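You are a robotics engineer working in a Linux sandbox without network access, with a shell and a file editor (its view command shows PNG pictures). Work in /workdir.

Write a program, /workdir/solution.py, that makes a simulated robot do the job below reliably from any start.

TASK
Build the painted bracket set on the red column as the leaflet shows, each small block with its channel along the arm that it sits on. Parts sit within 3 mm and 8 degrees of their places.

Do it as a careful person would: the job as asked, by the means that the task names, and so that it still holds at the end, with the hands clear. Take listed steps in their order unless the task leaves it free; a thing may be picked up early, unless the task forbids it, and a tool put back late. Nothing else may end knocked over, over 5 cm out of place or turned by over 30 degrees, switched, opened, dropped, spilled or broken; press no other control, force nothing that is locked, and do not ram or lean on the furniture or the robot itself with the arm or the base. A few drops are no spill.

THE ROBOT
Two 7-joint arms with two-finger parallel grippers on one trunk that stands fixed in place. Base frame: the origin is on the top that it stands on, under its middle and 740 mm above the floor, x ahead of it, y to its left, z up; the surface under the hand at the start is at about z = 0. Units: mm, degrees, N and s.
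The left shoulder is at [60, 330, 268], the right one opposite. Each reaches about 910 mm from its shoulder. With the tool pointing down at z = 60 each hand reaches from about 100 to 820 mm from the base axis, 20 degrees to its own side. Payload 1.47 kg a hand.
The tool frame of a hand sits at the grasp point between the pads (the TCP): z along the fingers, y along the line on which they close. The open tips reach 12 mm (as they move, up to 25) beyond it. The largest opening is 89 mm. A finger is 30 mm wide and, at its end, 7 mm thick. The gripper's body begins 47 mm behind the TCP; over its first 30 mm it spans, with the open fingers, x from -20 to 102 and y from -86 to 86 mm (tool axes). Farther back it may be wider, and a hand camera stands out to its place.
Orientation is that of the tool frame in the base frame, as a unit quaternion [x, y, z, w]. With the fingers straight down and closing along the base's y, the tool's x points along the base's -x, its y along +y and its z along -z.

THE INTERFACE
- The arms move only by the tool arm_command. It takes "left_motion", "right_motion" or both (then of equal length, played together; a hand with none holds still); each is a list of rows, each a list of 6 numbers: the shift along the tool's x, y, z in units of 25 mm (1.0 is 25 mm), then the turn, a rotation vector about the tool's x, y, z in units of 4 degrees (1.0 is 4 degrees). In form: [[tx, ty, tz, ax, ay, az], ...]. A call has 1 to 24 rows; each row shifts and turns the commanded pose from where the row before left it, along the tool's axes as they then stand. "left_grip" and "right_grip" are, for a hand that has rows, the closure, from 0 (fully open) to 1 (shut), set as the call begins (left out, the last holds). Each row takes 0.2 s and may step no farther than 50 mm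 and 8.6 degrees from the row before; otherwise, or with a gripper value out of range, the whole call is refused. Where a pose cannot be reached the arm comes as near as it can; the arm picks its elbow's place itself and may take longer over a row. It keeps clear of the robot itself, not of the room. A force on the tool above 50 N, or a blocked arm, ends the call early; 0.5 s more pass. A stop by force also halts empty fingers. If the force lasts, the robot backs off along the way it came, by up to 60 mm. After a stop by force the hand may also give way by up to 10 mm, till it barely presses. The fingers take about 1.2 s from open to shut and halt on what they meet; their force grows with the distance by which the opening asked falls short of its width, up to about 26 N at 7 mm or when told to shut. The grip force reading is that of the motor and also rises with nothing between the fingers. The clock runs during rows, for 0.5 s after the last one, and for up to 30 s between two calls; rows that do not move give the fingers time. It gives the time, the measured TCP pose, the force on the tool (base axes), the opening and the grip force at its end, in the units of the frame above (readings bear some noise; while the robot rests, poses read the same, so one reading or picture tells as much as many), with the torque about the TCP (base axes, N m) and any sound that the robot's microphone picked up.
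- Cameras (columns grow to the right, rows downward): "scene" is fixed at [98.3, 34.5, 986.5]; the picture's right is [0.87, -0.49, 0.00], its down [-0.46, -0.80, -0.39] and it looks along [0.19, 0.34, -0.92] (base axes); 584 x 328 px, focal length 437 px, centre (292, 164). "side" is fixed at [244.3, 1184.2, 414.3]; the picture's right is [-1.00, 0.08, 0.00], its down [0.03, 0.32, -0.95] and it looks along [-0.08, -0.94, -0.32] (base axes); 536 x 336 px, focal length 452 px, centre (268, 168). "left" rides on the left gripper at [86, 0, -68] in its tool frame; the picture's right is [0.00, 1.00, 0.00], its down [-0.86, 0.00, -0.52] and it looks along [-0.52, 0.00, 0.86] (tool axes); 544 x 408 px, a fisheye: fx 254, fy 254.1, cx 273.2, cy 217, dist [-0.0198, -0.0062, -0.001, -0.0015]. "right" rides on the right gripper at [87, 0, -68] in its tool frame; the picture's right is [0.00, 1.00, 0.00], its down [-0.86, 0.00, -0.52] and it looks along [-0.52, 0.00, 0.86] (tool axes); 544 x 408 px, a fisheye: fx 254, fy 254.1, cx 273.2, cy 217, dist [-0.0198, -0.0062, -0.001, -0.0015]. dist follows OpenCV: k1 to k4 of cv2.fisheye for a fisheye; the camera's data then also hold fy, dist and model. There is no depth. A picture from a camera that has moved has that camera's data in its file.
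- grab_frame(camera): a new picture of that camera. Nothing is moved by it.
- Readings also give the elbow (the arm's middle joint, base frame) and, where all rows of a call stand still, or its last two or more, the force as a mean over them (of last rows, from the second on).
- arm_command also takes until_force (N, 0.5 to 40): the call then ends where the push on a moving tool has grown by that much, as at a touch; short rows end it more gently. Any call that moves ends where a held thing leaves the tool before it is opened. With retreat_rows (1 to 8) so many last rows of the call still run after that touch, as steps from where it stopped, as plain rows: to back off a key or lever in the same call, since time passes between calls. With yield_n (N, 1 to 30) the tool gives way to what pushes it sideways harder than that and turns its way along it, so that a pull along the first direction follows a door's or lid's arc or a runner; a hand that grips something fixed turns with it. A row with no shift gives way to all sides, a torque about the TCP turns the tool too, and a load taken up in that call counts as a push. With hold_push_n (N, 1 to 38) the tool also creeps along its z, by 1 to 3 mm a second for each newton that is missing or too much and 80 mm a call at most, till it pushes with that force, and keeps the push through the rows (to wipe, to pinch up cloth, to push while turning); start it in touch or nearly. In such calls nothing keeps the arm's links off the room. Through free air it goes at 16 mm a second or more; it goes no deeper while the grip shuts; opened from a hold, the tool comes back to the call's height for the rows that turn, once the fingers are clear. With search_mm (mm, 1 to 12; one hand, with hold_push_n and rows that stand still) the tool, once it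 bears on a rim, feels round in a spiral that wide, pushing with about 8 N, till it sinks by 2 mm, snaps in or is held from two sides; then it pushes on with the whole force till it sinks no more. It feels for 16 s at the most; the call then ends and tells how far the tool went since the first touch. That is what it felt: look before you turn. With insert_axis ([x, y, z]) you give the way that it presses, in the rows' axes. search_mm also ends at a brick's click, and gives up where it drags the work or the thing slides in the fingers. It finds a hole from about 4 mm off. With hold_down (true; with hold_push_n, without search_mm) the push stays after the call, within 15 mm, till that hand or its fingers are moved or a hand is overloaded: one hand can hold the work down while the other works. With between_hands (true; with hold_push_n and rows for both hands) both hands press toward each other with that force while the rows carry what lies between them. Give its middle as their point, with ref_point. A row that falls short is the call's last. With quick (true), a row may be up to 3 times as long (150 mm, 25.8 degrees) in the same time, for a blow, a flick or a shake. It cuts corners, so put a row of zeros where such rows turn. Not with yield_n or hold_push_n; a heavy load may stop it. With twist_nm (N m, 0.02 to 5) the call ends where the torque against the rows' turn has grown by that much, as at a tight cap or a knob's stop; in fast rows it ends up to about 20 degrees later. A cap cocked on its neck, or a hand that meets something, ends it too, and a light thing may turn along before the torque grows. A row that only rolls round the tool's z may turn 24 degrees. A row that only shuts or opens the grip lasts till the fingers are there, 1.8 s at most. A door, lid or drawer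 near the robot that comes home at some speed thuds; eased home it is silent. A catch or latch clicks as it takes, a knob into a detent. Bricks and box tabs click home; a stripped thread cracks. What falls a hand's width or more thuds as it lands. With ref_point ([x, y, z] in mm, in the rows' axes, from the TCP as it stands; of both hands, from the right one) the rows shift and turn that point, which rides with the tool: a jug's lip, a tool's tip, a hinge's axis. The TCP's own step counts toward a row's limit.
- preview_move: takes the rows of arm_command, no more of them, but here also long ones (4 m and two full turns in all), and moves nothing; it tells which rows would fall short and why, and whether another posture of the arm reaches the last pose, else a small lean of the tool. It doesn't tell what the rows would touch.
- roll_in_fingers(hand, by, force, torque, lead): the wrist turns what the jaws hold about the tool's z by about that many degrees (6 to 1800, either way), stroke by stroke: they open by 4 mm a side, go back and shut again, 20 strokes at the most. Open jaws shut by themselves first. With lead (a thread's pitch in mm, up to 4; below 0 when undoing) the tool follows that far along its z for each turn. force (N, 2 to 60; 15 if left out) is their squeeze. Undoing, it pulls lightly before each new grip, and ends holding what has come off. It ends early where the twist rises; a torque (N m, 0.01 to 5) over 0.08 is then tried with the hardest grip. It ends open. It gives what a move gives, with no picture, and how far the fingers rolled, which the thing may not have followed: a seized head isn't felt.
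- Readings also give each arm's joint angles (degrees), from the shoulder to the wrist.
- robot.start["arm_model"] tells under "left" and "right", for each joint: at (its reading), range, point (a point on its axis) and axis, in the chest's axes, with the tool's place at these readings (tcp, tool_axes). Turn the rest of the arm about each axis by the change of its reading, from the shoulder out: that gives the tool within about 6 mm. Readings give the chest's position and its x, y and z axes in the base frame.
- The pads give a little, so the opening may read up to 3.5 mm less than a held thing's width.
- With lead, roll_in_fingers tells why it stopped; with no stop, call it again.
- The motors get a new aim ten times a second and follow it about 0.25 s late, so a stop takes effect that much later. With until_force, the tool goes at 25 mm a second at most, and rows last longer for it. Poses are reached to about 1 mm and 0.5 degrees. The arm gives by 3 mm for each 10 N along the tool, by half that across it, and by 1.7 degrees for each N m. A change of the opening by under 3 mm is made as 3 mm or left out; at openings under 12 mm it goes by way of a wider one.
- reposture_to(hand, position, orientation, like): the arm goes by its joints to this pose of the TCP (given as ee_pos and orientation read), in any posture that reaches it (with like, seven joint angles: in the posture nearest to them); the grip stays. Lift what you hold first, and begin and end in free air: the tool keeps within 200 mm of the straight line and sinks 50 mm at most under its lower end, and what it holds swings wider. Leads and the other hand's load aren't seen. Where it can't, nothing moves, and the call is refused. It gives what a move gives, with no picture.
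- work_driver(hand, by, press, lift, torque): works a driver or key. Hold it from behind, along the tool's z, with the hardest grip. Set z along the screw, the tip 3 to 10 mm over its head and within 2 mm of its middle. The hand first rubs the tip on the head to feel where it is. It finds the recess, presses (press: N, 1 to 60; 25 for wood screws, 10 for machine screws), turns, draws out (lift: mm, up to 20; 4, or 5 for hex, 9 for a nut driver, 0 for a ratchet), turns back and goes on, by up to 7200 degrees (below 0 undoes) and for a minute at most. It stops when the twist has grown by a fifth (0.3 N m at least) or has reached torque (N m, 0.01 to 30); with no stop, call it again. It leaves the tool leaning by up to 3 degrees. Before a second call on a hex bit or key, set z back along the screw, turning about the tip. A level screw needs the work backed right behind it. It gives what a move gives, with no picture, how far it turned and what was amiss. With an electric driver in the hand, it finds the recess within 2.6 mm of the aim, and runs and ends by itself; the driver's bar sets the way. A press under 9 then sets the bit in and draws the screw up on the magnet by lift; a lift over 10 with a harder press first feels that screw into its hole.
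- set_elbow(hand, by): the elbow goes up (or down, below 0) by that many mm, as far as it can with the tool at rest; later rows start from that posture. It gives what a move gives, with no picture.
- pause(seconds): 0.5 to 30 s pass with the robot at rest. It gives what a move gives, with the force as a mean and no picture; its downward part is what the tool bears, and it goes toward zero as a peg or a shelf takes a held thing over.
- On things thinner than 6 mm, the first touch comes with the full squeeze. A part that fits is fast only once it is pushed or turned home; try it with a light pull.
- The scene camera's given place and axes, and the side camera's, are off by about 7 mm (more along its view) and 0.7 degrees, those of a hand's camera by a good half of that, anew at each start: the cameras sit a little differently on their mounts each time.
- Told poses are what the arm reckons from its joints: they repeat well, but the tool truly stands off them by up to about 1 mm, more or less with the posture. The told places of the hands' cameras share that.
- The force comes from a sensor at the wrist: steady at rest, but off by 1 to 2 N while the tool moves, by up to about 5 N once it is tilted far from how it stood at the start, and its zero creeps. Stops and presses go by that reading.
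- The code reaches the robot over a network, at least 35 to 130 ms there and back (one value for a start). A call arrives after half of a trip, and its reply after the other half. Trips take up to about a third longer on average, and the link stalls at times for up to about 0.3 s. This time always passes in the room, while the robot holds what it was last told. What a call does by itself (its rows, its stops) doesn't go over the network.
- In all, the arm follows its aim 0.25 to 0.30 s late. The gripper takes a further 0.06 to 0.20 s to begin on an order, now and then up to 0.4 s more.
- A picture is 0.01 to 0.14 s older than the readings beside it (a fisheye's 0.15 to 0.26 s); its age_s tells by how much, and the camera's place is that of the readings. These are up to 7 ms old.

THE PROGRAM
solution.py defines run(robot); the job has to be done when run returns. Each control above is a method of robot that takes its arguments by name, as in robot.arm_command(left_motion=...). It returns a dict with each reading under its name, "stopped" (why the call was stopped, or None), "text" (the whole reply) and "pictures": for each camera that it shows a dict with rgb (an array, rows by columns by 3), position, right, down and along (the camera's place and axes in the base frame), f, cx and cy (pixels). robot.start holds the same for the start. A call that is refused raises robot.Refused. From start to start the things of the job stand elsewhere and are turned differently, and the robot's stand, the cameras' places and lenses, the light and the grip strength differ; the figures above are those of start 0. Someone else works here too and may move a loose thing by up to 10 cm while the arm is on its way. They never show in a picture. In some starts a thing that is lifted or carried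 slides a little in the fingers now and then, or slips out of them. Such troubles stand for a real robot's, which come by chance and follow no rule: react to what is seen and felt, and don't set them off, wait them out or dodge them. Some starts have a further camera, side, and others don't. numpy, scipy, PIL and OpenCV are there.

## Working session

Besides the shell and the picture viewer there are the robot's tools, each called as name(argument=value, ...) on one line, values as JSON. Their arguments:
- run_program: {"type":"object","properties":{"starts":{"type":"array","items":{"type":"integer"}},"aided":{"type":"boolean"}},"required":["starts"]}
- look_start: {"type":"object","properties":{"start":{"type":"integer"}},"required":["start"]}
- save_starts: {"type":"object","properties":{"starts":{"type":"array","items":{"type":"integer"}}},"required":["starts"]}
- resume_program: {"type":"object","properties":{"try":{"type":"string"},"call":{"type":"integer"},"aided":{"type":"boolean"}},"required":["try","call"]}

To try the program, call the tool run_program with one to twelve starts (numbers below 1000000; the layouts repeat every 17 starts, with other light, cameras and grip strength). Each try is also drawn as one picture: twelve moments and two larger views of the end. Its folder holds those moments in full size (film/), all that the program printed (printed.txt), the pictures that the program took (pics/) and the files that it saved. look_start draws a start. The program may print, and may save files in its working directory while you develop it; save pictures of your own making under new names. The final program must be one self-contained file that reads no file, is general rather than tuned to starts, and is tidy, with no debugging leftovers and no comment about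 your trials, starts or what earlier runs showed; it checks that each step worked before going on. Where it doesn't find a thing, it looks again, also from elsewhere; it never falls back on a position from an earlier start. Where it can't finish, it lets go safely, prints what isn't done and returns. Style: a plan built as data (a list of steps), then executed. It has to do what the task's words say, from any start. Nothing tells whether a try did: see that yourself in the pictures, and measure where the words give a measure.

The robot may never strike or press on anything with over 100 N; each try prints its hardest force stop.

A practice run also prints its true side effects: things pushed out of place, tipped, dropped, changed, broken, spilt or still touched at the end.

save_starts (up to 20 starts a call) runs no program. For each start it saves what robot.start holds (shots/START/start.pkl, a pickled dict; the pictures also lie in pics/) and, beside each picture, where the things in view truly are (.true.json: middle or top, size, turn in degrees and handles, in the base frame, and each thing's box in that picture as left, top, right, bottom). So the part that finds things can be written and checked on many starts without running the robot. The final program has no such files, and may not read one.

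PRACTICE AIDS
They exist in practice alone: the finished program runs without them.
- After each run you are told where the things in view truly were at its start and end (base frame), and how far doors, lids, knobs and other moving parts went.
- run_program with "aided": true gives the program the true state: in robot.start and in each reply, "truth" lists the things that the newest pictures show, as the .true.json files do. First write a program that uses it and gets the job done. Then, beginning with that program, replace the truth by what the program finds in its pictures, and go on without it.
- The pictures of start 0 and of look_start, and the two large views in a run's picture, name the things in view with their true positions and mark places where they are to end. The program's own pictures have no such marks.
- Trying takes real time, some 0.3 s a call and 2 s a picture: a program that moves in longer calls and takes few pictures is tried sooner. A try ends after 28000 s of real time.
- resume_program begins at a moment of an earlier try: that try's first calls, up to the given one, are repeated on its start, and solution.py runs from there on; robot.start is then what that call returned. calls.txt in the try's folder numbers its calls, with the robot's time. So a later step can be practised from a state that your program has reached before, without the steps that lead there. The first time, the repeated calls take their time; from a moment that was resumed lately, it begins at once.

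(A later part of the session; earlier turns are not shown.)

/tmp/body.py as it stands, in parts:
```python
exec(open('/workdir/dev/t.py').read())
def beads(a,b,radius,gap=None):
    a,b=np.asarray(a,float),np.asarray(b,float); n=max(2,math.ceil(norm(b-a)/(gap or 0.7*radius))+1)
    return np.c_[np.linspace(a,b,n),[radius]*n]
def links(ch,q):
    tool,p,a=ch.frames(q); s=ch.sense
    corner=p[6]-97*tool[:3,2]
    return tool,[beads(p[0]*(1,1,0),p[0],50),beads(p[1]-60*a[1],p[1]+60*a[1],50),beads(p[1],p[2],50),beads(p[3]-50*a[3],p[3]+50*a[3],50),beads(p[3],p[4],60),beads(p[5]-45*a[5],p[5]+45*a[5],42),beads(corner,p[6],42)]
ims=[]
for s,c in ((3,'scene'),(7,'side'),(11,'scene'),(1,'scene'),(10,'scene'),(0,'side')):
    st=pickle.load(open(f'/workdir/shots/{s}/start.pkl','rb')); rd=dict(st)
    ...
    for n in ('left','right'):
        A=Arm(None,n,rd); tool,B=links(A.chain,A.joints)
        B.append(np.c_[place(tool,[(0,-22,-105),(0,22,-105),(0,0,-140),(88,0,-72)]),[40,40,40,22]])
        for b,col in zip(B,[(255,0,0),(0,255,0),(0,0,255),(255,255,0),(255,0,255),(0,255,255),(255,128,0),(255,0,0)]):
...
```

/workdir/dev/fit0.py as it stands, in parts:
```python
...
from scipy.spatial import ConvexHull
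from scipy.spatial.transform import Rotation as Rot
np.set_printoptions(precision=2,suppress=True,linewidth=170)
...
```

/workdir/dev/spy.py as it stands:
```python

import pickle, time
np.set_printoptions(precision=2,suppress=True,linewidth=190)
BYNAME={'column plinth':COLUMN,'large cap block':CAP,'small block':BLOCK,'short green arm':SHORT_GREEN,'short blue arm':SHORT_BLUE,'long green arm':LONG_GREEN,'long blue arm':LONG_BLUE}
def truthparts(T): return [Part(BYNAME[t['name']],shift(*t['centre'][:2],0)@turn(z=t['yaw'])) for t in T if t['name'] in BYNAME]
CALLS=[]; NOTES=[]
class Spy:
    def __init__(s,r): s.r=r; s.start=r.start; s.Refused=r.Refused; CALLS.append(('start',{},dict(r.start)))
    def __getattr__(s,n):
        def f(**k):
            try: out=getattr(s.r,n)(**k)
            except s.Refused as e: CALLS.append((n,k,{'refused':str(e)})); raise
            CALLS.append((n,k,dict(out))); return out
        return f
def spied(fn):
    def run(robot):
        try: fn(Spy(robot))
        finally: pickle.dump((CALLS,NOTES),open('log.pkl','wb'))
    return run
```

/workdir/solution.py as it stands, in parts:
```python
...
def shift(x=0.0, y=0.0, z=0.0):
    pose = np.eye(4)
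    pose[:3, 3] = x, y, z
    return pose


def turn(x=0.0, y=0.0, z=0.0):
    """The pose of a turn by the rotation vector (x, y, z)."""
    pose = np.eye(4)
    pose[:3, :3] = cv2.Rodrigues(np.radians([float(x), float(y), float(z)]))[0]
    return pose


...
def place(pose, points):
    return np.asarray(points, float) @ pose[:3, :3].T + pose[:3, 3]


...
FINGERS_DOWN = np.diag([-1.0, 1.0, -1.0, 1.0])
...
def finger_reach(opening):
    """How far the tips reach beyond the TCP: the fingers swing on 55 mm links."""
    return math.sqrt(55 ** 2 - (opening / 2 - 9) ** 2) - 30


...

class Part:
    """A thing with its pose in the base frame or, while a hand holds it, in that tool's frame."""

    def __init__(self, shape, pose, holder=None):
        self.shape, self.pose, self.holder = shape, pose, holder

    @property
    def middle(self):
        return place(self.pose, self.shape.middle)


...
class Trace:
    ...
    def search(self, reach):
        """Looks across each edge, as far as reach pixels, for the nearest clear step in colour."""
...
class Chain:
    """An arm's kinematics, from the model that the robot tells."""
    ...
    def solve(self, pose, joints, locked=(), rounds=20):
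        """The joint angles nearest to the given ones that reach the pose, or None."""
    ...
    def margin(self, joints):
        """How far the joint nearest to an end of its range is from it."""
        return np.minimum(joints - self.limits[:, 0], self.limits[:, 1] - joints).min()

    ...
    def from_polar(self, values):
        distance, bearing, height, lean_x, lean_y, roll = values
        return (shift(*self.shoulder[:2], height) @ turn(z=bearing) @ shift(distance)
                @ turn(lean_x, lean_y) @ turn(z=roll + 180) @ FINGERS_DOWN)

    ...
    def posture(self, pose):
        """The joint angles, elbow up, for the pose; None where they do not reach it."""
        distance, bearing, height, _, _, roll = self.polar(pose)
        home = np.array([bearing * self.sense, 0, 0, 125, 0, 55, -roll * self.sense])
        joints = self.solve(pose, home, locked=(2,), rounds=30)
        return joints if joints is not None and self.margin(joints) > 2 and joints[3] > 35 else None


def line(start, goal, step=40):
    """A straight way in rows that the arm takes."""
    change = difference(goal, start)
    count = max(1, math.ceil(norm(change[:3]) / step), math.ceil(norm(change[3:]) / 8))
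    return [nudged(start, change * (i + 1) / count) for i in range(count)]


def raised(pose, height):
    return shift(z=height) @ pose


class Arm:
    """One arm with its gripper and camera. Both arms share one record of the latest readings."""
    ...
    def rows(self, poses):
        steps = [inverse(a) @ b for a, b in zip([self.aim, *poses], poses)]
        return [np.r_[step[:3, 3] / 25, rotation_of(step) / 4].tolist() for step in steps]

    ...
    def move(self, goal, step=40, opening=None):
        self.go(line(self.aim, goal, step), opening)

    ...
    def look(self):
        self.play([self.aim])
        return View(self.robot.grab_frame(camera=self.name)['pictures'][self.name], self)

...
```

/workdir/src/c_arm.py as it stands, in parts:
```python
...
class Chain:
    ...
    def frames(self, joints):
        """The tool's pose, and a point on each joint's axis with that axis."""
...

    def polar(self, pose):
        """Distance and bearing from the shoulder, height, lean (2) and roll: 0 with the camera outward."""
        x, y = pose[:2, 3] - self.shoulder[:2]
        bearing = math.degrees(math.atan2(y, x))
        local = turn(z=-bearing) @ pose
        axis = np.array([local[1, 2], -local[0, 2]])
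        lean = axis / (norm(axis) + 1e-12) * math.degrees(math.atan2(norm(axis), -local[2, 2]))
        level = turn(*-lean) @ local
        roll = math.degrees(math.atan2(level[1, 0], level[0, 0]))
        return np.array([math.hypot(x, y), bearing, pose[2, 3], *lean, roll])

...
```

View /workdir/v/a.png

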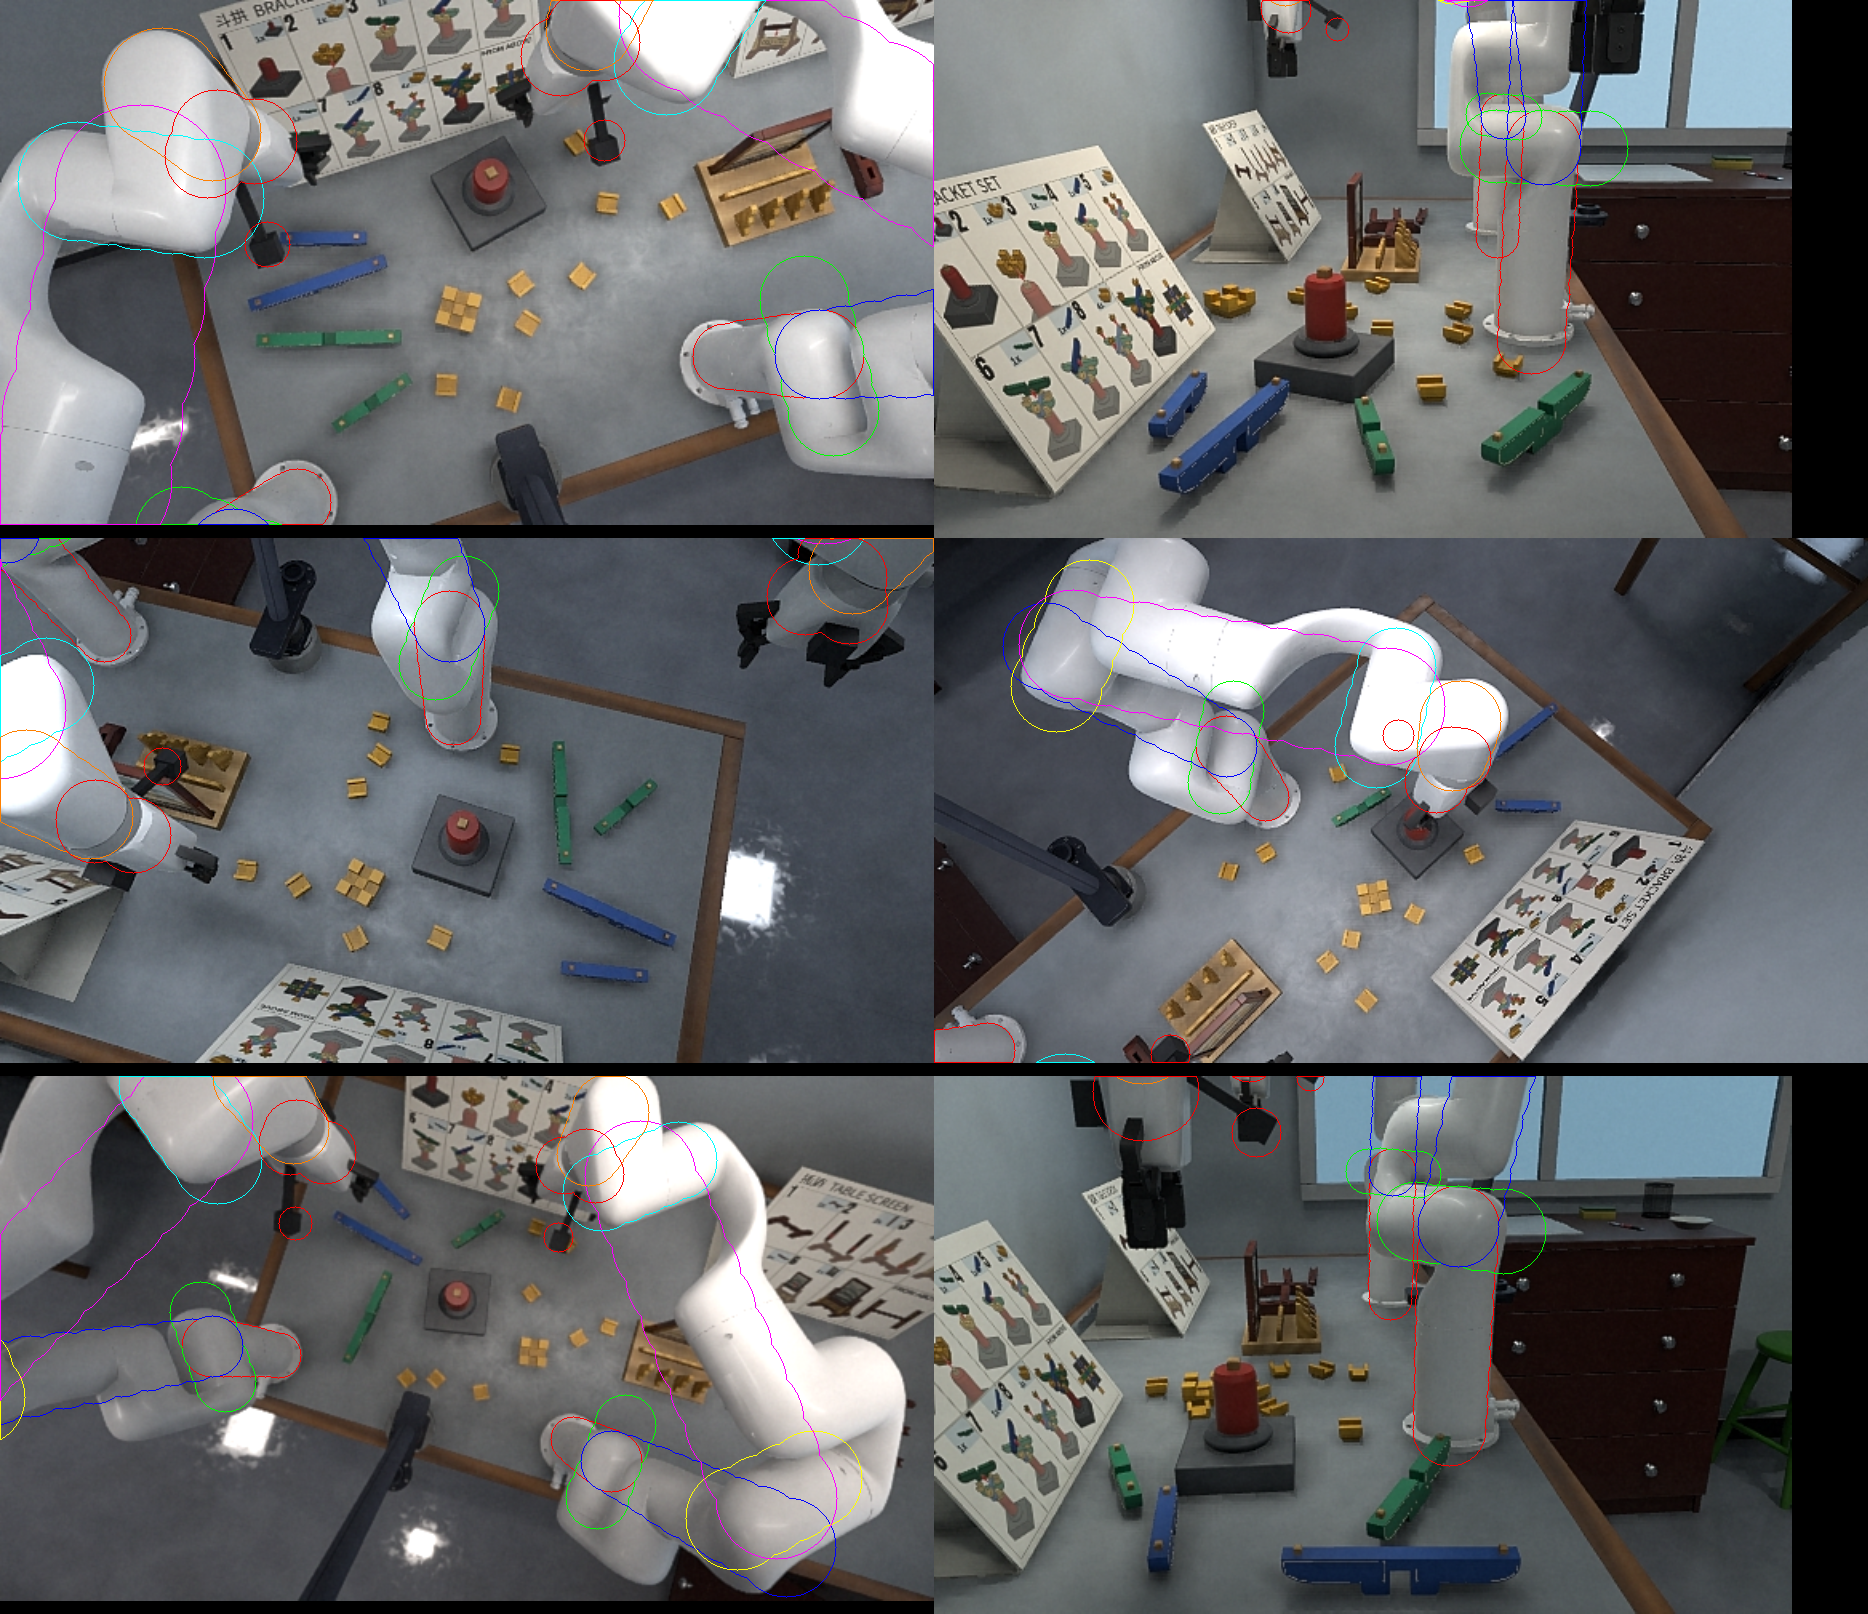

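```bash
cd /workdir; python3 - <<'E'
s=open('src/c_arm.py').read()
s=s.replace('''    def polar(self, pose):''','''    def links(self, joints):
        """The tool's pose, and balls (x, y, z, radius) that fill the arm's near and far half."""
        tool, points, axes = self.frames(joints)
        shoulder, top, elbow, wrist, flange = points[[1, 2, 3, 5, 6]]
        at_shoulder, at_elbow, at_wrist = axes[[1, 3, 5]] * self.sense
        upper, fore = (top - shoulder) / 293, axes[4] * self.sense
        near = [beads(46, 8, shoulder * (1, 1, 0), shoulder),
                beads(47, 3, shoulder, shoulder + 78 * at_shoulder, shoulder + 78 * at_shoulder + 110 * upper,
                      shoulder + 120 * upper),
                beads(48, 4, shoulder + 160 * upper, top)]
        far = [beads(48, 3, elbow, elbow - 75 * at_elbow, wrist - 280 * fore - 70 * at_elbow, wrist - 270 * fore),
               beads(46, 3, wrist - 230 * fore, wrist - 160 * fore),
               beads(38, 3, wrist - 140 * fore, wrist - 80 * fore - 60 * at_wrist, wrist - 60 * at_wrist),
               beads(42, 3, wrist + 15 * at_wrist, flange - 110 * tool[:3, 2], flange)]
        return tool, np.vstack(near), np.vstack(far)

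    def polar(self, pose):''')
open('src/c_arm.py','w').write(s)
s=open('src/a_shapes.py').read()
s=s.replace('''class Part:''','''def beads(radius, count, *corners):
    """Balls (x, y, z, radius) along a line through the corners, count to each stretch."""
    corners = np.array(corners, float)
    share = np.arange(count)[:, None] / count
    middles = np.vstack([a + share * (b - a) for a, b in zip(corners, corners[1:])] + [corners[-1]])
    return np.c_[middles, np.full(len(middles), radius)]


def gripper_balls(opening):
    """Balls that fill the fingers, and balls that fill the rest of the gripper, in the tool's frame."""
    tip, half = finger_reach(opening), opening / 2
    fingers, body = [], [beads(40, 2, (0, -16, -100), (0, 16, -100)), beads(40, 1, (0, 0, -130), (0, 0, -150)),
                         beads(22, 1, (86, 0, -72), (90, 0, -80)), beads(14, 3, (80, 0, -100), (40, 0, -145))]
    for side in (-1, 1):
        for x in (-11, -4, 4, 11):
            fingers.append(beads(4, 3, (x, side * (half + 3.5), tip - 4), (x, side * (half + 7), tip - 24)))
        for x in (-6, 6):
            fingers.append(beads(10, 1, (x, side * (half + 9), tip - 34), (x, side * (half + 16), tip - 46)))
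        body.append(beads(20, 2, (0, side * (half + 20), tip - 68), (0, side * 32, -85)))
    return np.vstack(fingers), np.vstack(body)


def carried(pose, balls):
    return np.c_[place(pose, balls[:, :3]), balls[:, 3]]


def gap_between(first, second):
    return (cdist(first[:, :3], second[:, :3]) - first[:, 3:] - second[:, 3]).min()


class Part:''').replace("from scipy.spatial.transform","from scipy.spatial.distance import cdist\nfrom scipy.spatial.transform")
open('src/a_shapes.py','w').write(s)
s=open('/tmp/body.py').read()
s=s.replace("def beads","def beads0").replace("tool,B=links(A.chain,A.joints)","tool,*B=A.chain.links(A.joints)").replace("B.append(np.c_[place(tool,[(0,-22,-105),(0,22,-105),(0,0,-140),(88,0,-72)]),[40,40,40,22]])","B+=[carried(tool,b) for b in gripper_balls(88)]; B.append(np.r_[beads(45,2,(0,0,10),(0,0,80)),beads(35,20,(0,0,100),(-100,0,300))]); print(A.chain.frames(A.joints)[2][4]*A.chain.sense)").replace("S=1.6","S=1.3").replace("((3,'scene'),(7,'side'),(11,'scene'),(1,'scene'),(10,'scene'),(0,'side'))","((11,'scene'),(1,'scene'),(10,'scene'),(0,'side'),(3,'side'),(10,'side'))")
open('/tmp/body.py','w').write(s)
E
python3 /tmp/body.py | head -4
```

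```text
[ 0.03  1.   -0.09]
11 left [-87.1 -14.7  -1.5 109.9  -0.5  84.9  91.5]
[ 0.66  0.71 -0.26]
11 right [  42.8   18.7    4.    86.3   -1.4   75.  -133.1]
```

View /workdir/v/a.png

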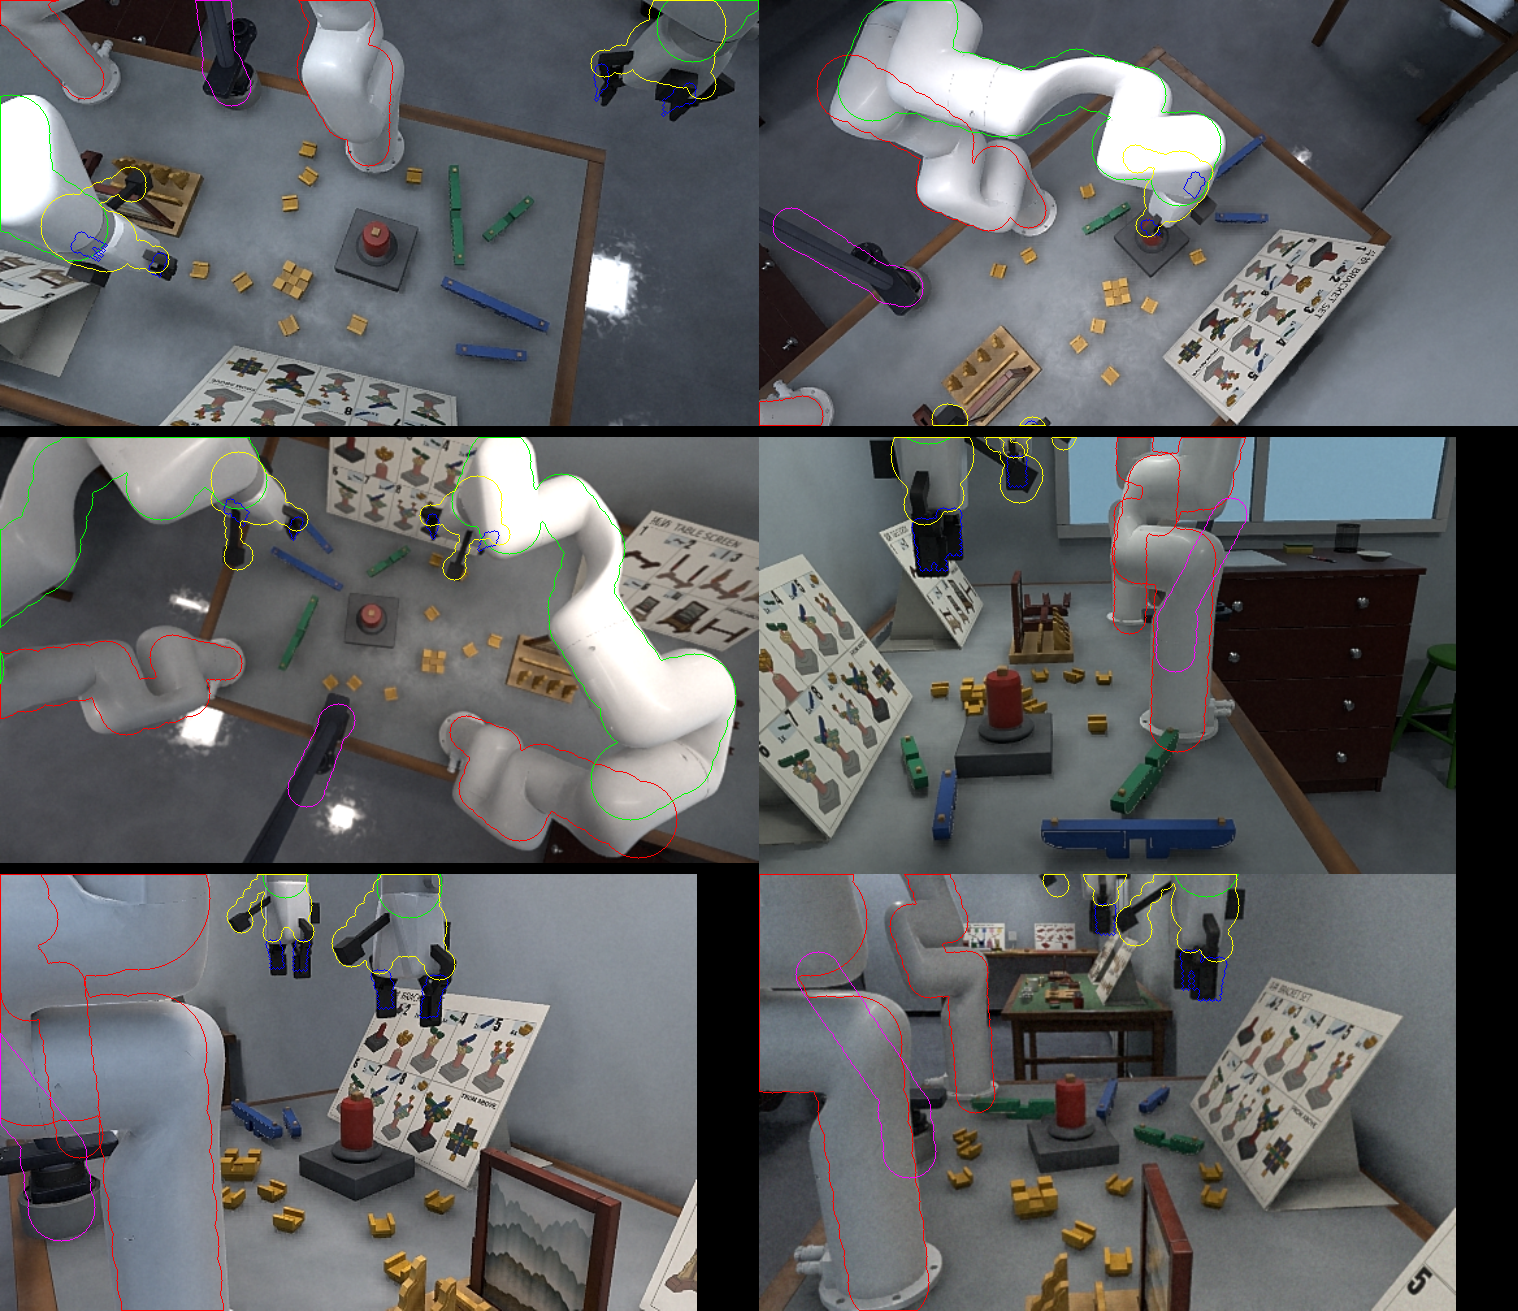

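```bash
cd /workdir; python3 - <<'E'
s=open('src/a_shapes.py').read()
s=s.replace("beads(22, 1, (86, 0, -72), (90, 0, -80)), beads(14, 3, (80, 0, -100), (40, 0, -145))]","beads(20, 1, (86, 0, -70), (86, 0, -78)), beads(12, 3, (75, 0, -98), (40, 0, -135)),\n                         beads(20, 1, (-34, 0, -100), (-34, 0, -125))]")
s=s.replace("class Part:","POST = np.r_[beads(45, 2, (0, 0, 10), (0, 0, 70)), beads(30, 1, (35, 0, 105), (0, 0, 105)),\n             beads(32, 20, (0, 0, 110), (-300, 0, 710))]\n\n\nclass Part:")
open('src/a_shapes.py','w').write(s)
E
cat > dev/exp3.py <<'E'

def run2(robot):
    rd=dict(robot.start); LA=Arm(robot,'left',rd); RA=Arm(robot,'right',rd)
    def repo(A,b,q=None):
        if q is None: q=A.chain.posture(b)
        r=robot.reposture_to(hand=A.name,position=b[:3,3].tolist(),orientation=Rotation.from_matrix(b[:3,:3]).as_quat().tolist(),like=q.tolist())
        rd.update(r); A.aim=b
    rng=np.random.default_rng(0)
    def gaps(A,O,q):
        tool,near,far=A.chain.links(q); hand=carried(tool,np.vstack(gripper_balls(50))); _,on,of=O.chain.links(O.joints)
        mov=np.r_[hand,far]
        return np.array([gap_between(np.r_[hand,far[-10:]],near[:-5]),gap_between(mov,np.r_[on,of]),gap_between(mov,POST),A.chain.margin(q)])
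    repo(RA,RA.chain.from_polar([330,-60,350,0,0,0]))
    for A,O,centre,N in ((LA,RA,(60,330),45),(RA,LA,(60,330),25),(RA,LA,(0,0),20)):
        if O is LA: repo(LA,LA.chain.from_polar([330,90,350,0,0,0]))
        n=0
        while n<N:
            b=rng.uniform(-60,70) if A is LA else rng.uniform(-80,10) if centre[1] else rng.uniform(-70,60)
            r=rng.uniform(100,190) if centre[1] else rng.uniform(80,150)
            g=shift(*centre,29)@turn(z=b)@shift(r)@turn(z=rng.uniform(0,360))@FINGERS_DOWN@turn(y=rng.choice([0,-15,-25,15,30,45,55]))
            top=raised(g,200); qt=A.chain.posture(top)
            if qt is None or gaps(A,O,qt)[:3].min()<5: continue
            P=line(top,g,10); q=qt; G=[]
            for p in P:
                q=A.chain.solve(p,q)
                if q is None: break
                G.append(gaps(A,O,q))
            if q is None: continue
            G=np.array(G)
            if not -15<G[:,:3].min()<45 or G[:,3].min()<0: continue
            n+=1
            try: repo(A,top,qt)
            except robot.Refused as e: print(A.name,'refused',gaps(A,O,qt),e); continue
            t=robot.preview_move(**{A.name+'_motion':A.rows(P)})['text']
            import re
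            m=re.search(r'row (\d+)',t); k=int(m.group(1)) if m else None
            if n==1: print(t)
            w=re.search(r'row \d+: ([^;]*)',t)
            print(A.name,'top',gaps(A,O,qt),'min',G.min(0),'fail',k,G[k-1] if k else '',w.group(1) if w else '', 'dq',int(np.abs(A.joints-qt).max()))
run=spied(run2)
E
cat src/*.py dev/spy.py dev/exp3.py > solution.py
```

```text
(no output)
```

run_program(starts=[3], aided=true)

```text
start 3: the program ran to its end; ended at 256 s after 151 calls; force stops 0; side effects: none; picture: runs/012_start3/film.png
truly, at the start (base frame, mm): column plinth middle [408.0, -78.0, 69.0], turned -168.0 degrees; large cap block middle [254.0, 19.0, 18.0], turned 57.0 degrees; short green arm middle [164.0, 179.0, 17.0], turned 106.0 degrees; short blue arm middle [418.0, 179.0, 17.0], turned 73.0 degrees; small block middle [155.0, 69.0, 11.0], turned -111.0 degrees; small block middle [304.0, -340.0, 11.0], turned -169.0 degrees; small block middle [262.0, -82.0, 11.0], turned 110.0 degrees; small block middle [245.0, -173.0, 11.0], turned -59.0 degrees; long green arm middle [271.0, 210.0, 23.0], turned 74.0 degrees; long blue arm middle [353.0, 203.0, 23.0], turned -89.0 degrees; small block middle [203.0, -73.0, 11.0], turned 39.0 degrees; small block middle [339.0, -247.0, 11.0], turned 64.0 degrees; small block middle [107.0, -11.0, 11.0], turned 145.0 degrees; small block middle [444.0, -235.0, 11.0], turned 19.0 degrees; leaflet middle [612.0, 1.0, 133.0], turned -90.0 degrees; marble slab middle [338.0, -485.0, 89.0], turned -90.0 degrees
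truly, at the end (base frame, mm): column plinth middle [408.0, -78.0, 69.0], turned -168.0 degrees; large cap block middle [254.0, 19.0, 18.0], turned 57.0 degrees; short green arm middle [164.0, 179.0, 17.0], turned 106.0 degrees; short blue arm middle [418.0, 179.0, 17.0], turned 73.0 degrees; small block middle [155.0, 69.0, 11.0], turned -111.0 degrees; small block middle [304.0, -340.0, 11.0], turned -169.0 degrees; small block middle [262.0, -82.0, 11.0], turned 110.0 degrees; small block middle [245.0, -173.0, 11.0], turned -59.0 degrees; long green arm middle [271.0, 210.0, 23.0], turned 74.0 degrees; long blue arm middle [353.0, 203.0, 23.0], turned -89.0 degrees; small block middle [203.0, -73.0, 11.0], turned 39.0 degrees; small block middle [339.0, -247.0, 11.0], turned 64.0 degrees; small block middle [107.0, -11.0, 11.0], turned 145.0 degrees; small block middle [444.0, -235.0, 11.0], turned 19.0 degrees
thing moved
right top [245.59  26.83 164.33  61.61] min [231.11  30.36 103.99  37.44] fail None   dq 5
every row is in reach
right top [277.89  13.61  84.58  63.07] min [240.74  18.03  30.49  49.74] fail None   dq 12
right top [123.   247.1   77.6   16.44] min [ 50.8  251.83   0.72   3.31] fail 19 [ 60.94 279.81   7.22   6.18] the arm would meet the robot's body dq 4
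right top [217.42 101.88  74.94  18.7 ] min [211.75 105.29   1.58  11.33] fail 19 [216.6  140.02  17.29  11.76] the arm would meet the robot's body dq 1
right top [168.67 117.71  75.74  16.73] min [159.81 121.42 -12.71   9.09] fail 18 [170.76 171.76  -9.28  10.07] the arm would meet the robot's body dq 0
right top [231.95  41.69 102.57  28.49] min [227.64  46.88  -7.91  17.52] fail None   dq 4
right top [167.83 172.1   84.86  30.29] min [113.07 173.56  15.16  13.11] fail None   dq 0
right top [254.56  58.73  73.19  58.28] min [224.31  62.8   -1.73  45.09] fail 18 [225.41 109.3    2.12  45.38] the arm would meet the robot's body dq 3
right top [272.2    7.66  59.61  19.58] min [272.44  -4.96   8.19  11.83] fail 1 [272.44   3.19  56.7   19.15] the arm would meet the other arm dq 2
right top [128.63 163.42  68.13  18.  ] min [107.85 164.81 -11.01  12.1 ] fail 17 [111.29 228.65 -11.01  12.76] the arm would meet the robot's body dq 0
right top [ 80.06 174.66  83.1   17.24] min [ 53.47 179.11  16.08  14.  ] fail None   dq 0
right top [280.56  29.93  89.72  16.16] min [275.12  14.73  10.43  10.89] fail None   dq 1
right top [304.98  30.03  97.23  35.13] min [286.51  31.01  48.43  23.12] fail None   dq 0
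right top [199.83 103.04  74.4   26.17] min [170.06 104.86  -9.53  24.91] fail None   dq 0
right top [ 54.58 197.58  81.02   4.51] min [ 57.65 202.52  -9.01   0.76] fail 18 [ 67.25 245.99  -2.57   4.94] the arm would meet the robot's body dq 3
right top [248.07  63.95  55.33  46.32] min [219.16  68.27 -11.72  35.67] fail 20 [219.53 159.52 -11.72  35.84] the arm would meet the robot's body dq 1
right top [232.79  72.08  85.11  45.8 ] min [192.54  74.54  -5.97  32.27] fail None   dq 1
right top [187.86 153.82  53.38  29.01] min [129.99 156.68 -11.31  18.46] fail 20 [137.66 230.29 -11.    20.44] the arm would meet the robot's body dq 1
right top [254.79  31.86  67.5   50.4 ] min [218.38  35.33  -6.13  40.88] fail None   dq 1
right top [ 95.49 155.32 105.4    2.04] min [ 87.36 157.35  31.86   0.29] fail None   dq 4
right top [171.64 166.02  94.89  24.83] min [ 91.7  167.95   9.88  11.11] fail None   dq 1
```

```bash
cd /workdir; head -74 runs/012_start3/printed.txt | sed -e 's/the arm would meet//; s/  */ /g; s/\.[0-9]*//g; s/it found no way there; nothing moved//' | cut -c1-150
```

```text
every row is in reach
left top [ 36 382 209 11] min [ 41 385 180 0] fail None dq 0
left top [ 56 445 268 7] min [ 38 444 268 2 ] fail None dq 1
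left top [ 36 322 192 10 ] min [ 29 325 195 1] fail None dq 4
left top [ 39 302 258 12] min [ 38 299 184 2] fail 14 [ 40 310 199 6] the robot's body dq 1
left top [ 44 318 134 5] min [ 31 318 134 3] fail None dq 1
left refused [ 44 255 126 17] 
left refused [ 38 241 63 21] 
left top [ 46 395 240 6] min [ 26 396 196 1] fail None dq 1
left refused [ 15 403 223 19] 
left top [ 35 288 163 24] min [ 35 291 166 7] fail None dq 4
left refused [ 12 250 179 21] 
left refused [ 13 265 128 20] 
left top [ 60 435 262 23] min [ 42 437 240 3] fail None dq 0
left top [ 36 368 193 16] min [ 41 371 161 2] fail None dq 1
left top [ 30 249 112 21] min [ 6 250 113 4] fail 14 [ 36 304 178 6] the robot's body dq 4
left top [ 53 347 143 23] min [ 41 347 143 0] fail None dq 2
left top [ 51 350 226 13] min [ 44 353 230 3 ] fail None dq 3
left refused [ 16 316 258 20] 
left refused [ 7 448 289 19] 
left top [ 71 251 119 20] min [ 42 253 69 1] fail None dq 1
left refused [ 32 446 296 16] 
left refused [ 37 210 90 15] 
left top [ 28 322 149 19] min [ 29 322 151 7 ] fail None dq 3
left top [ 24 222 154 12] min [ 23 224 66 1 ] fail 1 [ 24 226 151 12] the robot's body dq 5
left top [ 70 370 159 22] min [ 41 370 159 0] fail None dq 0
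left top [ 43 378 229 24] min [ 41 369 179 2] fail None dq 1
left top [ 38 321 161 21] min [ 39 322 163 9] fail None dq 3
left top [ 25 313 185 21] min [ 27 316 190 3 ] fail None dq 3
left top [ 39 389 189 18] min [ 34 389 189 4] fail 7 [ 34 390 197 14] the robot's body dq 0
left top [ 24 349 225 16] min [ 30 353 230 1] fail 14 [ 48 459 343 6] the robot's body dq 4
left top [ 53 436 304 10] min [ 41 437 261 3] fail None dq 2
left top [ 33 381 172 23] min [ 31 381 172 0] fail None dq 0
left refused [ 28 243 188 18] 
left top [ 61 245 76 19] min [ 61 249 24 3] fail None dq 5
left refused [ 14 392 226 23] 
left refused [ 30 203 162 11 ] 
left top [ 52 272 146 21] min [ 33 273 147 9] fail None dq 5
left refused [ 18 353 193 12] 
left refused [ 12 391 238 15] 
left refused [ 10 286 127 18] 
left top [ 26 366 208 12] min [ 25 367 210 1] fail 2 [ 26 369 214 11] the robot's body dq 1
left top [ 60 365 200 23 ] min [ 43 366 171 3] fail None dq 0
left top [ 26 350 223 16] min [ 31 354 228 1] fail 15 [ 48 474 350 5 ] the robot's body dq 4
left refused [ 34 415 321 17] 
left top [ 38 274 141 8] min [ 16 274 142 2] fail None dq 4
every row is in reach
right top [314 32 217 50] min [306 35 189 34] fail None dq 2
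right refused [304 7 221 66] 
right refused [258 11 175 64] 
right refused [279 23 138 55] 
right refused [269 6 145 63] 
right top [229 47 135 14] min [195 50 39 14] fail None dq 4
right top [273 33 118 52] min [257 36 55 47] fail None dq 9
right top [310 20 216 80] min [282 22 166 70] fail None dq 2
right refused [332 20 205 50] 
right refused [287 22 138 66] 
right refused [345 19 195 40] 
right refused [302 15 90 62] 
right refused [357 13 193 29 ] 
right refused [332 19 183 91] 
right refused [173 14 85 35] 
right top [248 52 75 36] min [237 57 11 37] fail None dq 1
right top [293 9 240 56] min [286 13 198 38] fail None dq 0
right refused [237 16 139 48] 
right refused [308 10 177 50] 
right top [266 32 189 26] min [235 35 115 26] fail None dq 0
right top [278 15 219 23] min [255 20 125 23] fail None dq 0
right refused [287 9 216 65] 
right refused [267 17 116 50 ] 
right refused [289 12 204 57 ] 
right top [245 26 164 61] min [231 30 103 37] fail None dq 5
every row is in reach
right top [277 13 84 63] min [240 18 30 49] fail None dq 12
```

```bash
cd /workdir; cat > /tmp/g.py <<'E'
exec(open('/workdir/dev/t.py').read())
import re
C,N=pickle.load(open('/workdir/runs/012_start3/log.pkl','rb'))
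rd=dict(C[0][2]); AR={n:Arm(None,n,rd) for n in ('left','right')}
def parts(A,q):
    tool,near,far=A.chain.links(q); f,b=gripper_balls(88.8); hand=carried(tool,np.r_[f,b])
    g=lambda a,b:int(gap_between(a,b))
    return tool,[g(hand,near[:9]),g(hand,near[9:]),g(far[-14:],near[:9]),g(far[-14:],near[9:19]),g(far[-14:],near[19:]),g(hand,POST),int((hand[:,2]-hand[:,3]).min())]
for i,c in enumerate(C):
    if c[0]=='reposture_to':
        A=AR[c[1]['hand']]; q=np.array(c[1]['like']); 
        if 'refused' in c[2]:
            if A.name=='left': T,g=parts(A,q); print('REF',A.chain.polar(T).astype(int),g,q.astype(int))
            continue
        rd.update(c[2])
    if c[0]=='preview_move':
        t=c[2]['text']; m=re.search(r'row (\d+)',t); q=A.joints; T,g0=parts(A,q); G=[]
        for k in range(20):
            q=A.chain.solve(raised(T,-10*(k+1)),q); G.append(parts(A,q)[1])
            if m and k+1==int(m.group(1)): break
        if A.name=='left' or (m and 'body' in t) or G[-1][5]<0: print('FAIL' if m else 'ok  ',A.name[0],A.chain.polar(raised(T,-10*(k+1))).astype(int),G[-1] if m else np.min(G,0),q.astype(int) if m else '')
E
python3 /tmp/g.py | sed 's/  */ /g' | sort -s -k1,1
```

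```text
FAIL l [124 -19 89 34 29 130] [32, 68, 121, 98, 101, 198, 72] [ 48 -16 0 163 -15 75 168]
FAIL l [ 123 47 89 -24 17 -125] [28, 41, 70, 64, 74, 358, 72] [ -70 -39 -4 174 12 71 -157]
FAIL l [109 -49 218 35 27 128] [17, 30, 113, 112, 122, 169, 201] [ 78 -38 4 155 -12 105 160]
FAIL l [122 46 158 23 19 129] [29, 34, 92, 90, 94, 339, 142] [-19 -48 -1 166 -13 89 158]
FAIL l [ 132 25 89 -51 19 -111] [33, 62, 120, 104, 107, 345, 72] [ -63 -7 -3 161 22 78 -167]
FAIL l [111 66 208 34 28 129] [19, 38, 114, 113, 121, 368, 191] [-35 -36 1 155 -12 103 162]
FAIL l [ 133 32 78 -50 21 -112] [35, 69, 122, 106, 108, 351, 61] [ -69 -4 -2 161 22 76 -168]
FAIL r [257 81 38 -24 -17 -53] [124, 139, 62, 52, 73, -12, 22] [ 74 -18 18 175 -68 22 128]
FAIL r [318 82 39 17 23 143] [221, 239, 230, 174, 161, 10, 22] [ 73 12 0 136 16 58 -163]
FAIL r [266 84 48 17 24 144] [170, 187, 192, 148, 142, -27, 31] [ 74 3 0 146 14 58 -164]
FAIL r [330 82 49 8 23 -20] [254, 290, 237, 178, 163, 2, 33] [ 75 10 3 135 7 58 11]
FAIL r [272 84 58 0 0 157] [129, 165, 111, 84, 90, -18, 46] [ 84 -18 0 168 0 30 -157]
FAIL r [344 77 48 -16 -52 -17] [144, 178, 66, 78, 87, -18, 30] [ 92 -4 -4 169 -145 42 169]
FAIL r [356 78 28 -24 2 85] [230, 284, 204, 152, 146, -12, 12] [ 88 8 0 145 -39 40 -41]
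FAIL r [316 75 29 -22 -10 115] [182, 221, 138, 107, 109, -10, 13] [ 77 -2 5 160 -62 26 -50]
REF [160 -41 229 43 -9 77] [25, 24, 95, 94, 103, 173, 211] [ 98 -53 0 163 -31 103 136]
REF [144 -50 229 54 -2 87] [24, 23, 104, 103, 113, 128, 211] [108 -39 0 159 -28 107 149]
REF [165 -43 229 -54 -10 -79] [33, 6, 104, 93, 107, 247, 211] [ -16 -41 0 161 33 105 -143]
REF [130 57 228 -44 3 -94] [16, 5, 98, 91, 112, 378, 211] [-109 -47 0 159 23 106 -147]
REF [142 16 229 -44 -1 -87] [19, 5, 99, 91, 109, 349, 211] [ -70 -49 0 160 26 105 -143]
REF [120 0 229 44 1 92] [5, 4, 88, 87, 109, 275, 211] [ 56 -50 0 160 -22 108 149]
REF [112 50 229 44 0 89] [-4, -5, 79, 78, 106, 333, 211] [ 10 -53 0 161 -22 110 149]
REF [149 54 229 52 -15 74] [14, 13, 84, 83, 101, 364, 211] [ 12 -47 0 164 -32 108 144]
REF [121 -47 229 51 18 109] [22, 28, 116, 115, 125, 140, 211] [ 95 -32 0 154 -20 109 159]
REF [122 -17 228 54 8 98] [19, 18, 103, 102, 118, 217, 211] [ 72 -36 0 157 -22 109 156]
REF [141 -33 229 -54 1 -91] [25, 3, 107, 99, 116, 270, 211] [ -22 -37 0 157 27 107 -151]
REF [115 -39 229 45 30 123] [20, 27, 127, 126, 131, 179, 211] [ 77 -28 0 151 -15 110 163]
REF [ 102 2 229 -35 27 -127] [9, 17, 110, 107, 123, 324, 211] [ -37 -40 0 154 13 108 -162]
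REF [ 116 -21 229 -51 18 -109] [17, 8, 112, 108, 124, 286, 211] [ -26 -32 0 154 19 110 -159]
REF [149 -3 229 -44 -6 -81] [19, 1, 95, 85, 105, 319, 211] [ -53 -51 0 162 28 104 -140]
REF [148 31 229 44 -8 79] [16, 15, 90, 89, 103, 348, 211] [ 26 -53 0 163 -29 105 138]
ok l [ 129 -52 28 -44 32 -125] [ 34 39 136 115 115 166 10] 
ok l [140 9 29 12 27 155] [ 38 38 101 79 86 282 12] 
ok l [ 120 55 28 -31 32 -135] [ 30 33 115 96 100 366 11] 
ok l [159 45 29 3 14 165] [ 32 31 62 55 66 364 14] 
ok l [ 135 -37 29 -11 27 -157] [ 33 27 94 77 84 179 12] 
ok l [150 42 29 -44 7 -99] [ 40 36 78 77 88 368 11] 
ok l [162 -30 28 -23 8 70] [ 51 50 43 42 68 241 12] 
ok l [ 143 -58 29 -50 22 -114] [ 44 39 131 113 113 149 11] 
ok l [ 164 17 29 -12 8 -126] [ 65 45 43 42 60 305 14] 
ok l [ 138 26 29 -33 29 -130] [ 45 48 121 103 105 359 11] 
ok l [183 -58 28 24 -1 -93] [52 51 42 41 60 70 12] 
ok l [172 -9 28 -44 -7 -79] [ 40 22 45 44 76 288 11] 
ok l [164 40 29 12 8 -56] [ 60 59 42 41 59 347 14] 
ok l [110 -42 29 -3 24 8] [ 50 54 59 52 64 158 13] 
ok l [176 -3 28 -44 -4 -84] [ 46 33 56 55 82 305 11] 
ok l [166 7 28 -54 -6 -83] [ 38 23 77 76 91 324 10] 
ok l [165 -9 28 5 13 157] [ 42 41 65 57 68 242 14] 
ok l [105 12 28 -8 23 18] [ 36 48 52 48 61 301 12] 
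ok l [177 -46 29 53 -12 77] [42 42 94 79 86 74 11] 
ok l [ 147 63 29 -23 18 -128] [ 53 39 77 72 80 388 12] 
ok l [161 -52 28 -23 9 69] [ 52 51 44 43 69 163 12] 
ok l [ 125 59 29 -14 26 -151] [ 26 19 83 70 78 356 13] 
ok r [ 316 75 28 -23 18 -127] [220 222 220 165 155 -7 12] 
ok r [338 83 28 0 0 149] [202 196 162 121 120 -9 16] 
ok r [375 82 28 0 0 51] [260 256 191 142 138 -20 16] 
ok r [417 83 28 0 0 124] [300 299 222 166 156 -5 16] 
ok r [328 75 29 -1 -14 -5] [197 196 102 75 86 -9 14] 
```

```bash
cd /workdir
cat > dev/exp4.py <<'E'

def run2(robot):
    rd=dict(robot.start); LA=Arm(robot,'left',rd); RA=Arm(robot,'right',rd)
    col=[t for t in rd['truth'] if t['name']=='column plinth'][0]['centre']
    def repo(A,b):
        q=A.chain.posture(b)
        for k in range(3):
            try:
                r=robot.reposture_to(hand=A.name,position=b[:3,3].tolist(),orientation=Rotation.from_matrix(b[:3,:3]).as_quat().tolist(),like=q.tolist()); break
            except robot.Refused as e:
                print('refused',A.name,A.joints,q)
                if k: return
                m=A.chain.from_polar((A.chain.polar(A.pose)+A.chain.polar(b))/2); repo(A,m)
        rd.update(r); A.aim=b
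    for A,O,s in ((RA,LA,-1),(LA,RA,1)):
        repo(O,O.chain.from_polar([430,-s*90,350,0,0,0]))
        for r,b,roll in ((400,-50,100),(420,-15,-100),(400,25,100),(380,65,-100))[::-s]:
            repo(A,A.chain.from_polar([r,s*b,340,0,0,s*roll])); A.look()
        p=A.chain.polar(shift(*col)); 
        repo(A,A.chain.from_polar([np.clip(p[0]-100,300,420),np.clip(p[1],-50,50),340,0,0,0]))
        for roll in (-20,150):
            repo(A,A.chain.from_polar([np.clip(p[0]-100,300,420),np.clip(p[1],-50,50),210,0,0,roll])); A.look()
        A.move(raised(A.aim,130))
    repo(LA,LA.chain.from_polar([430,90,350,0,0,0]))
    robot.grab_frame(camera='scene')
run=spied(run2)
E
cat src/*.py dev/spy.py dev/exp4.py > solution.py
```

```text
(no output)
```

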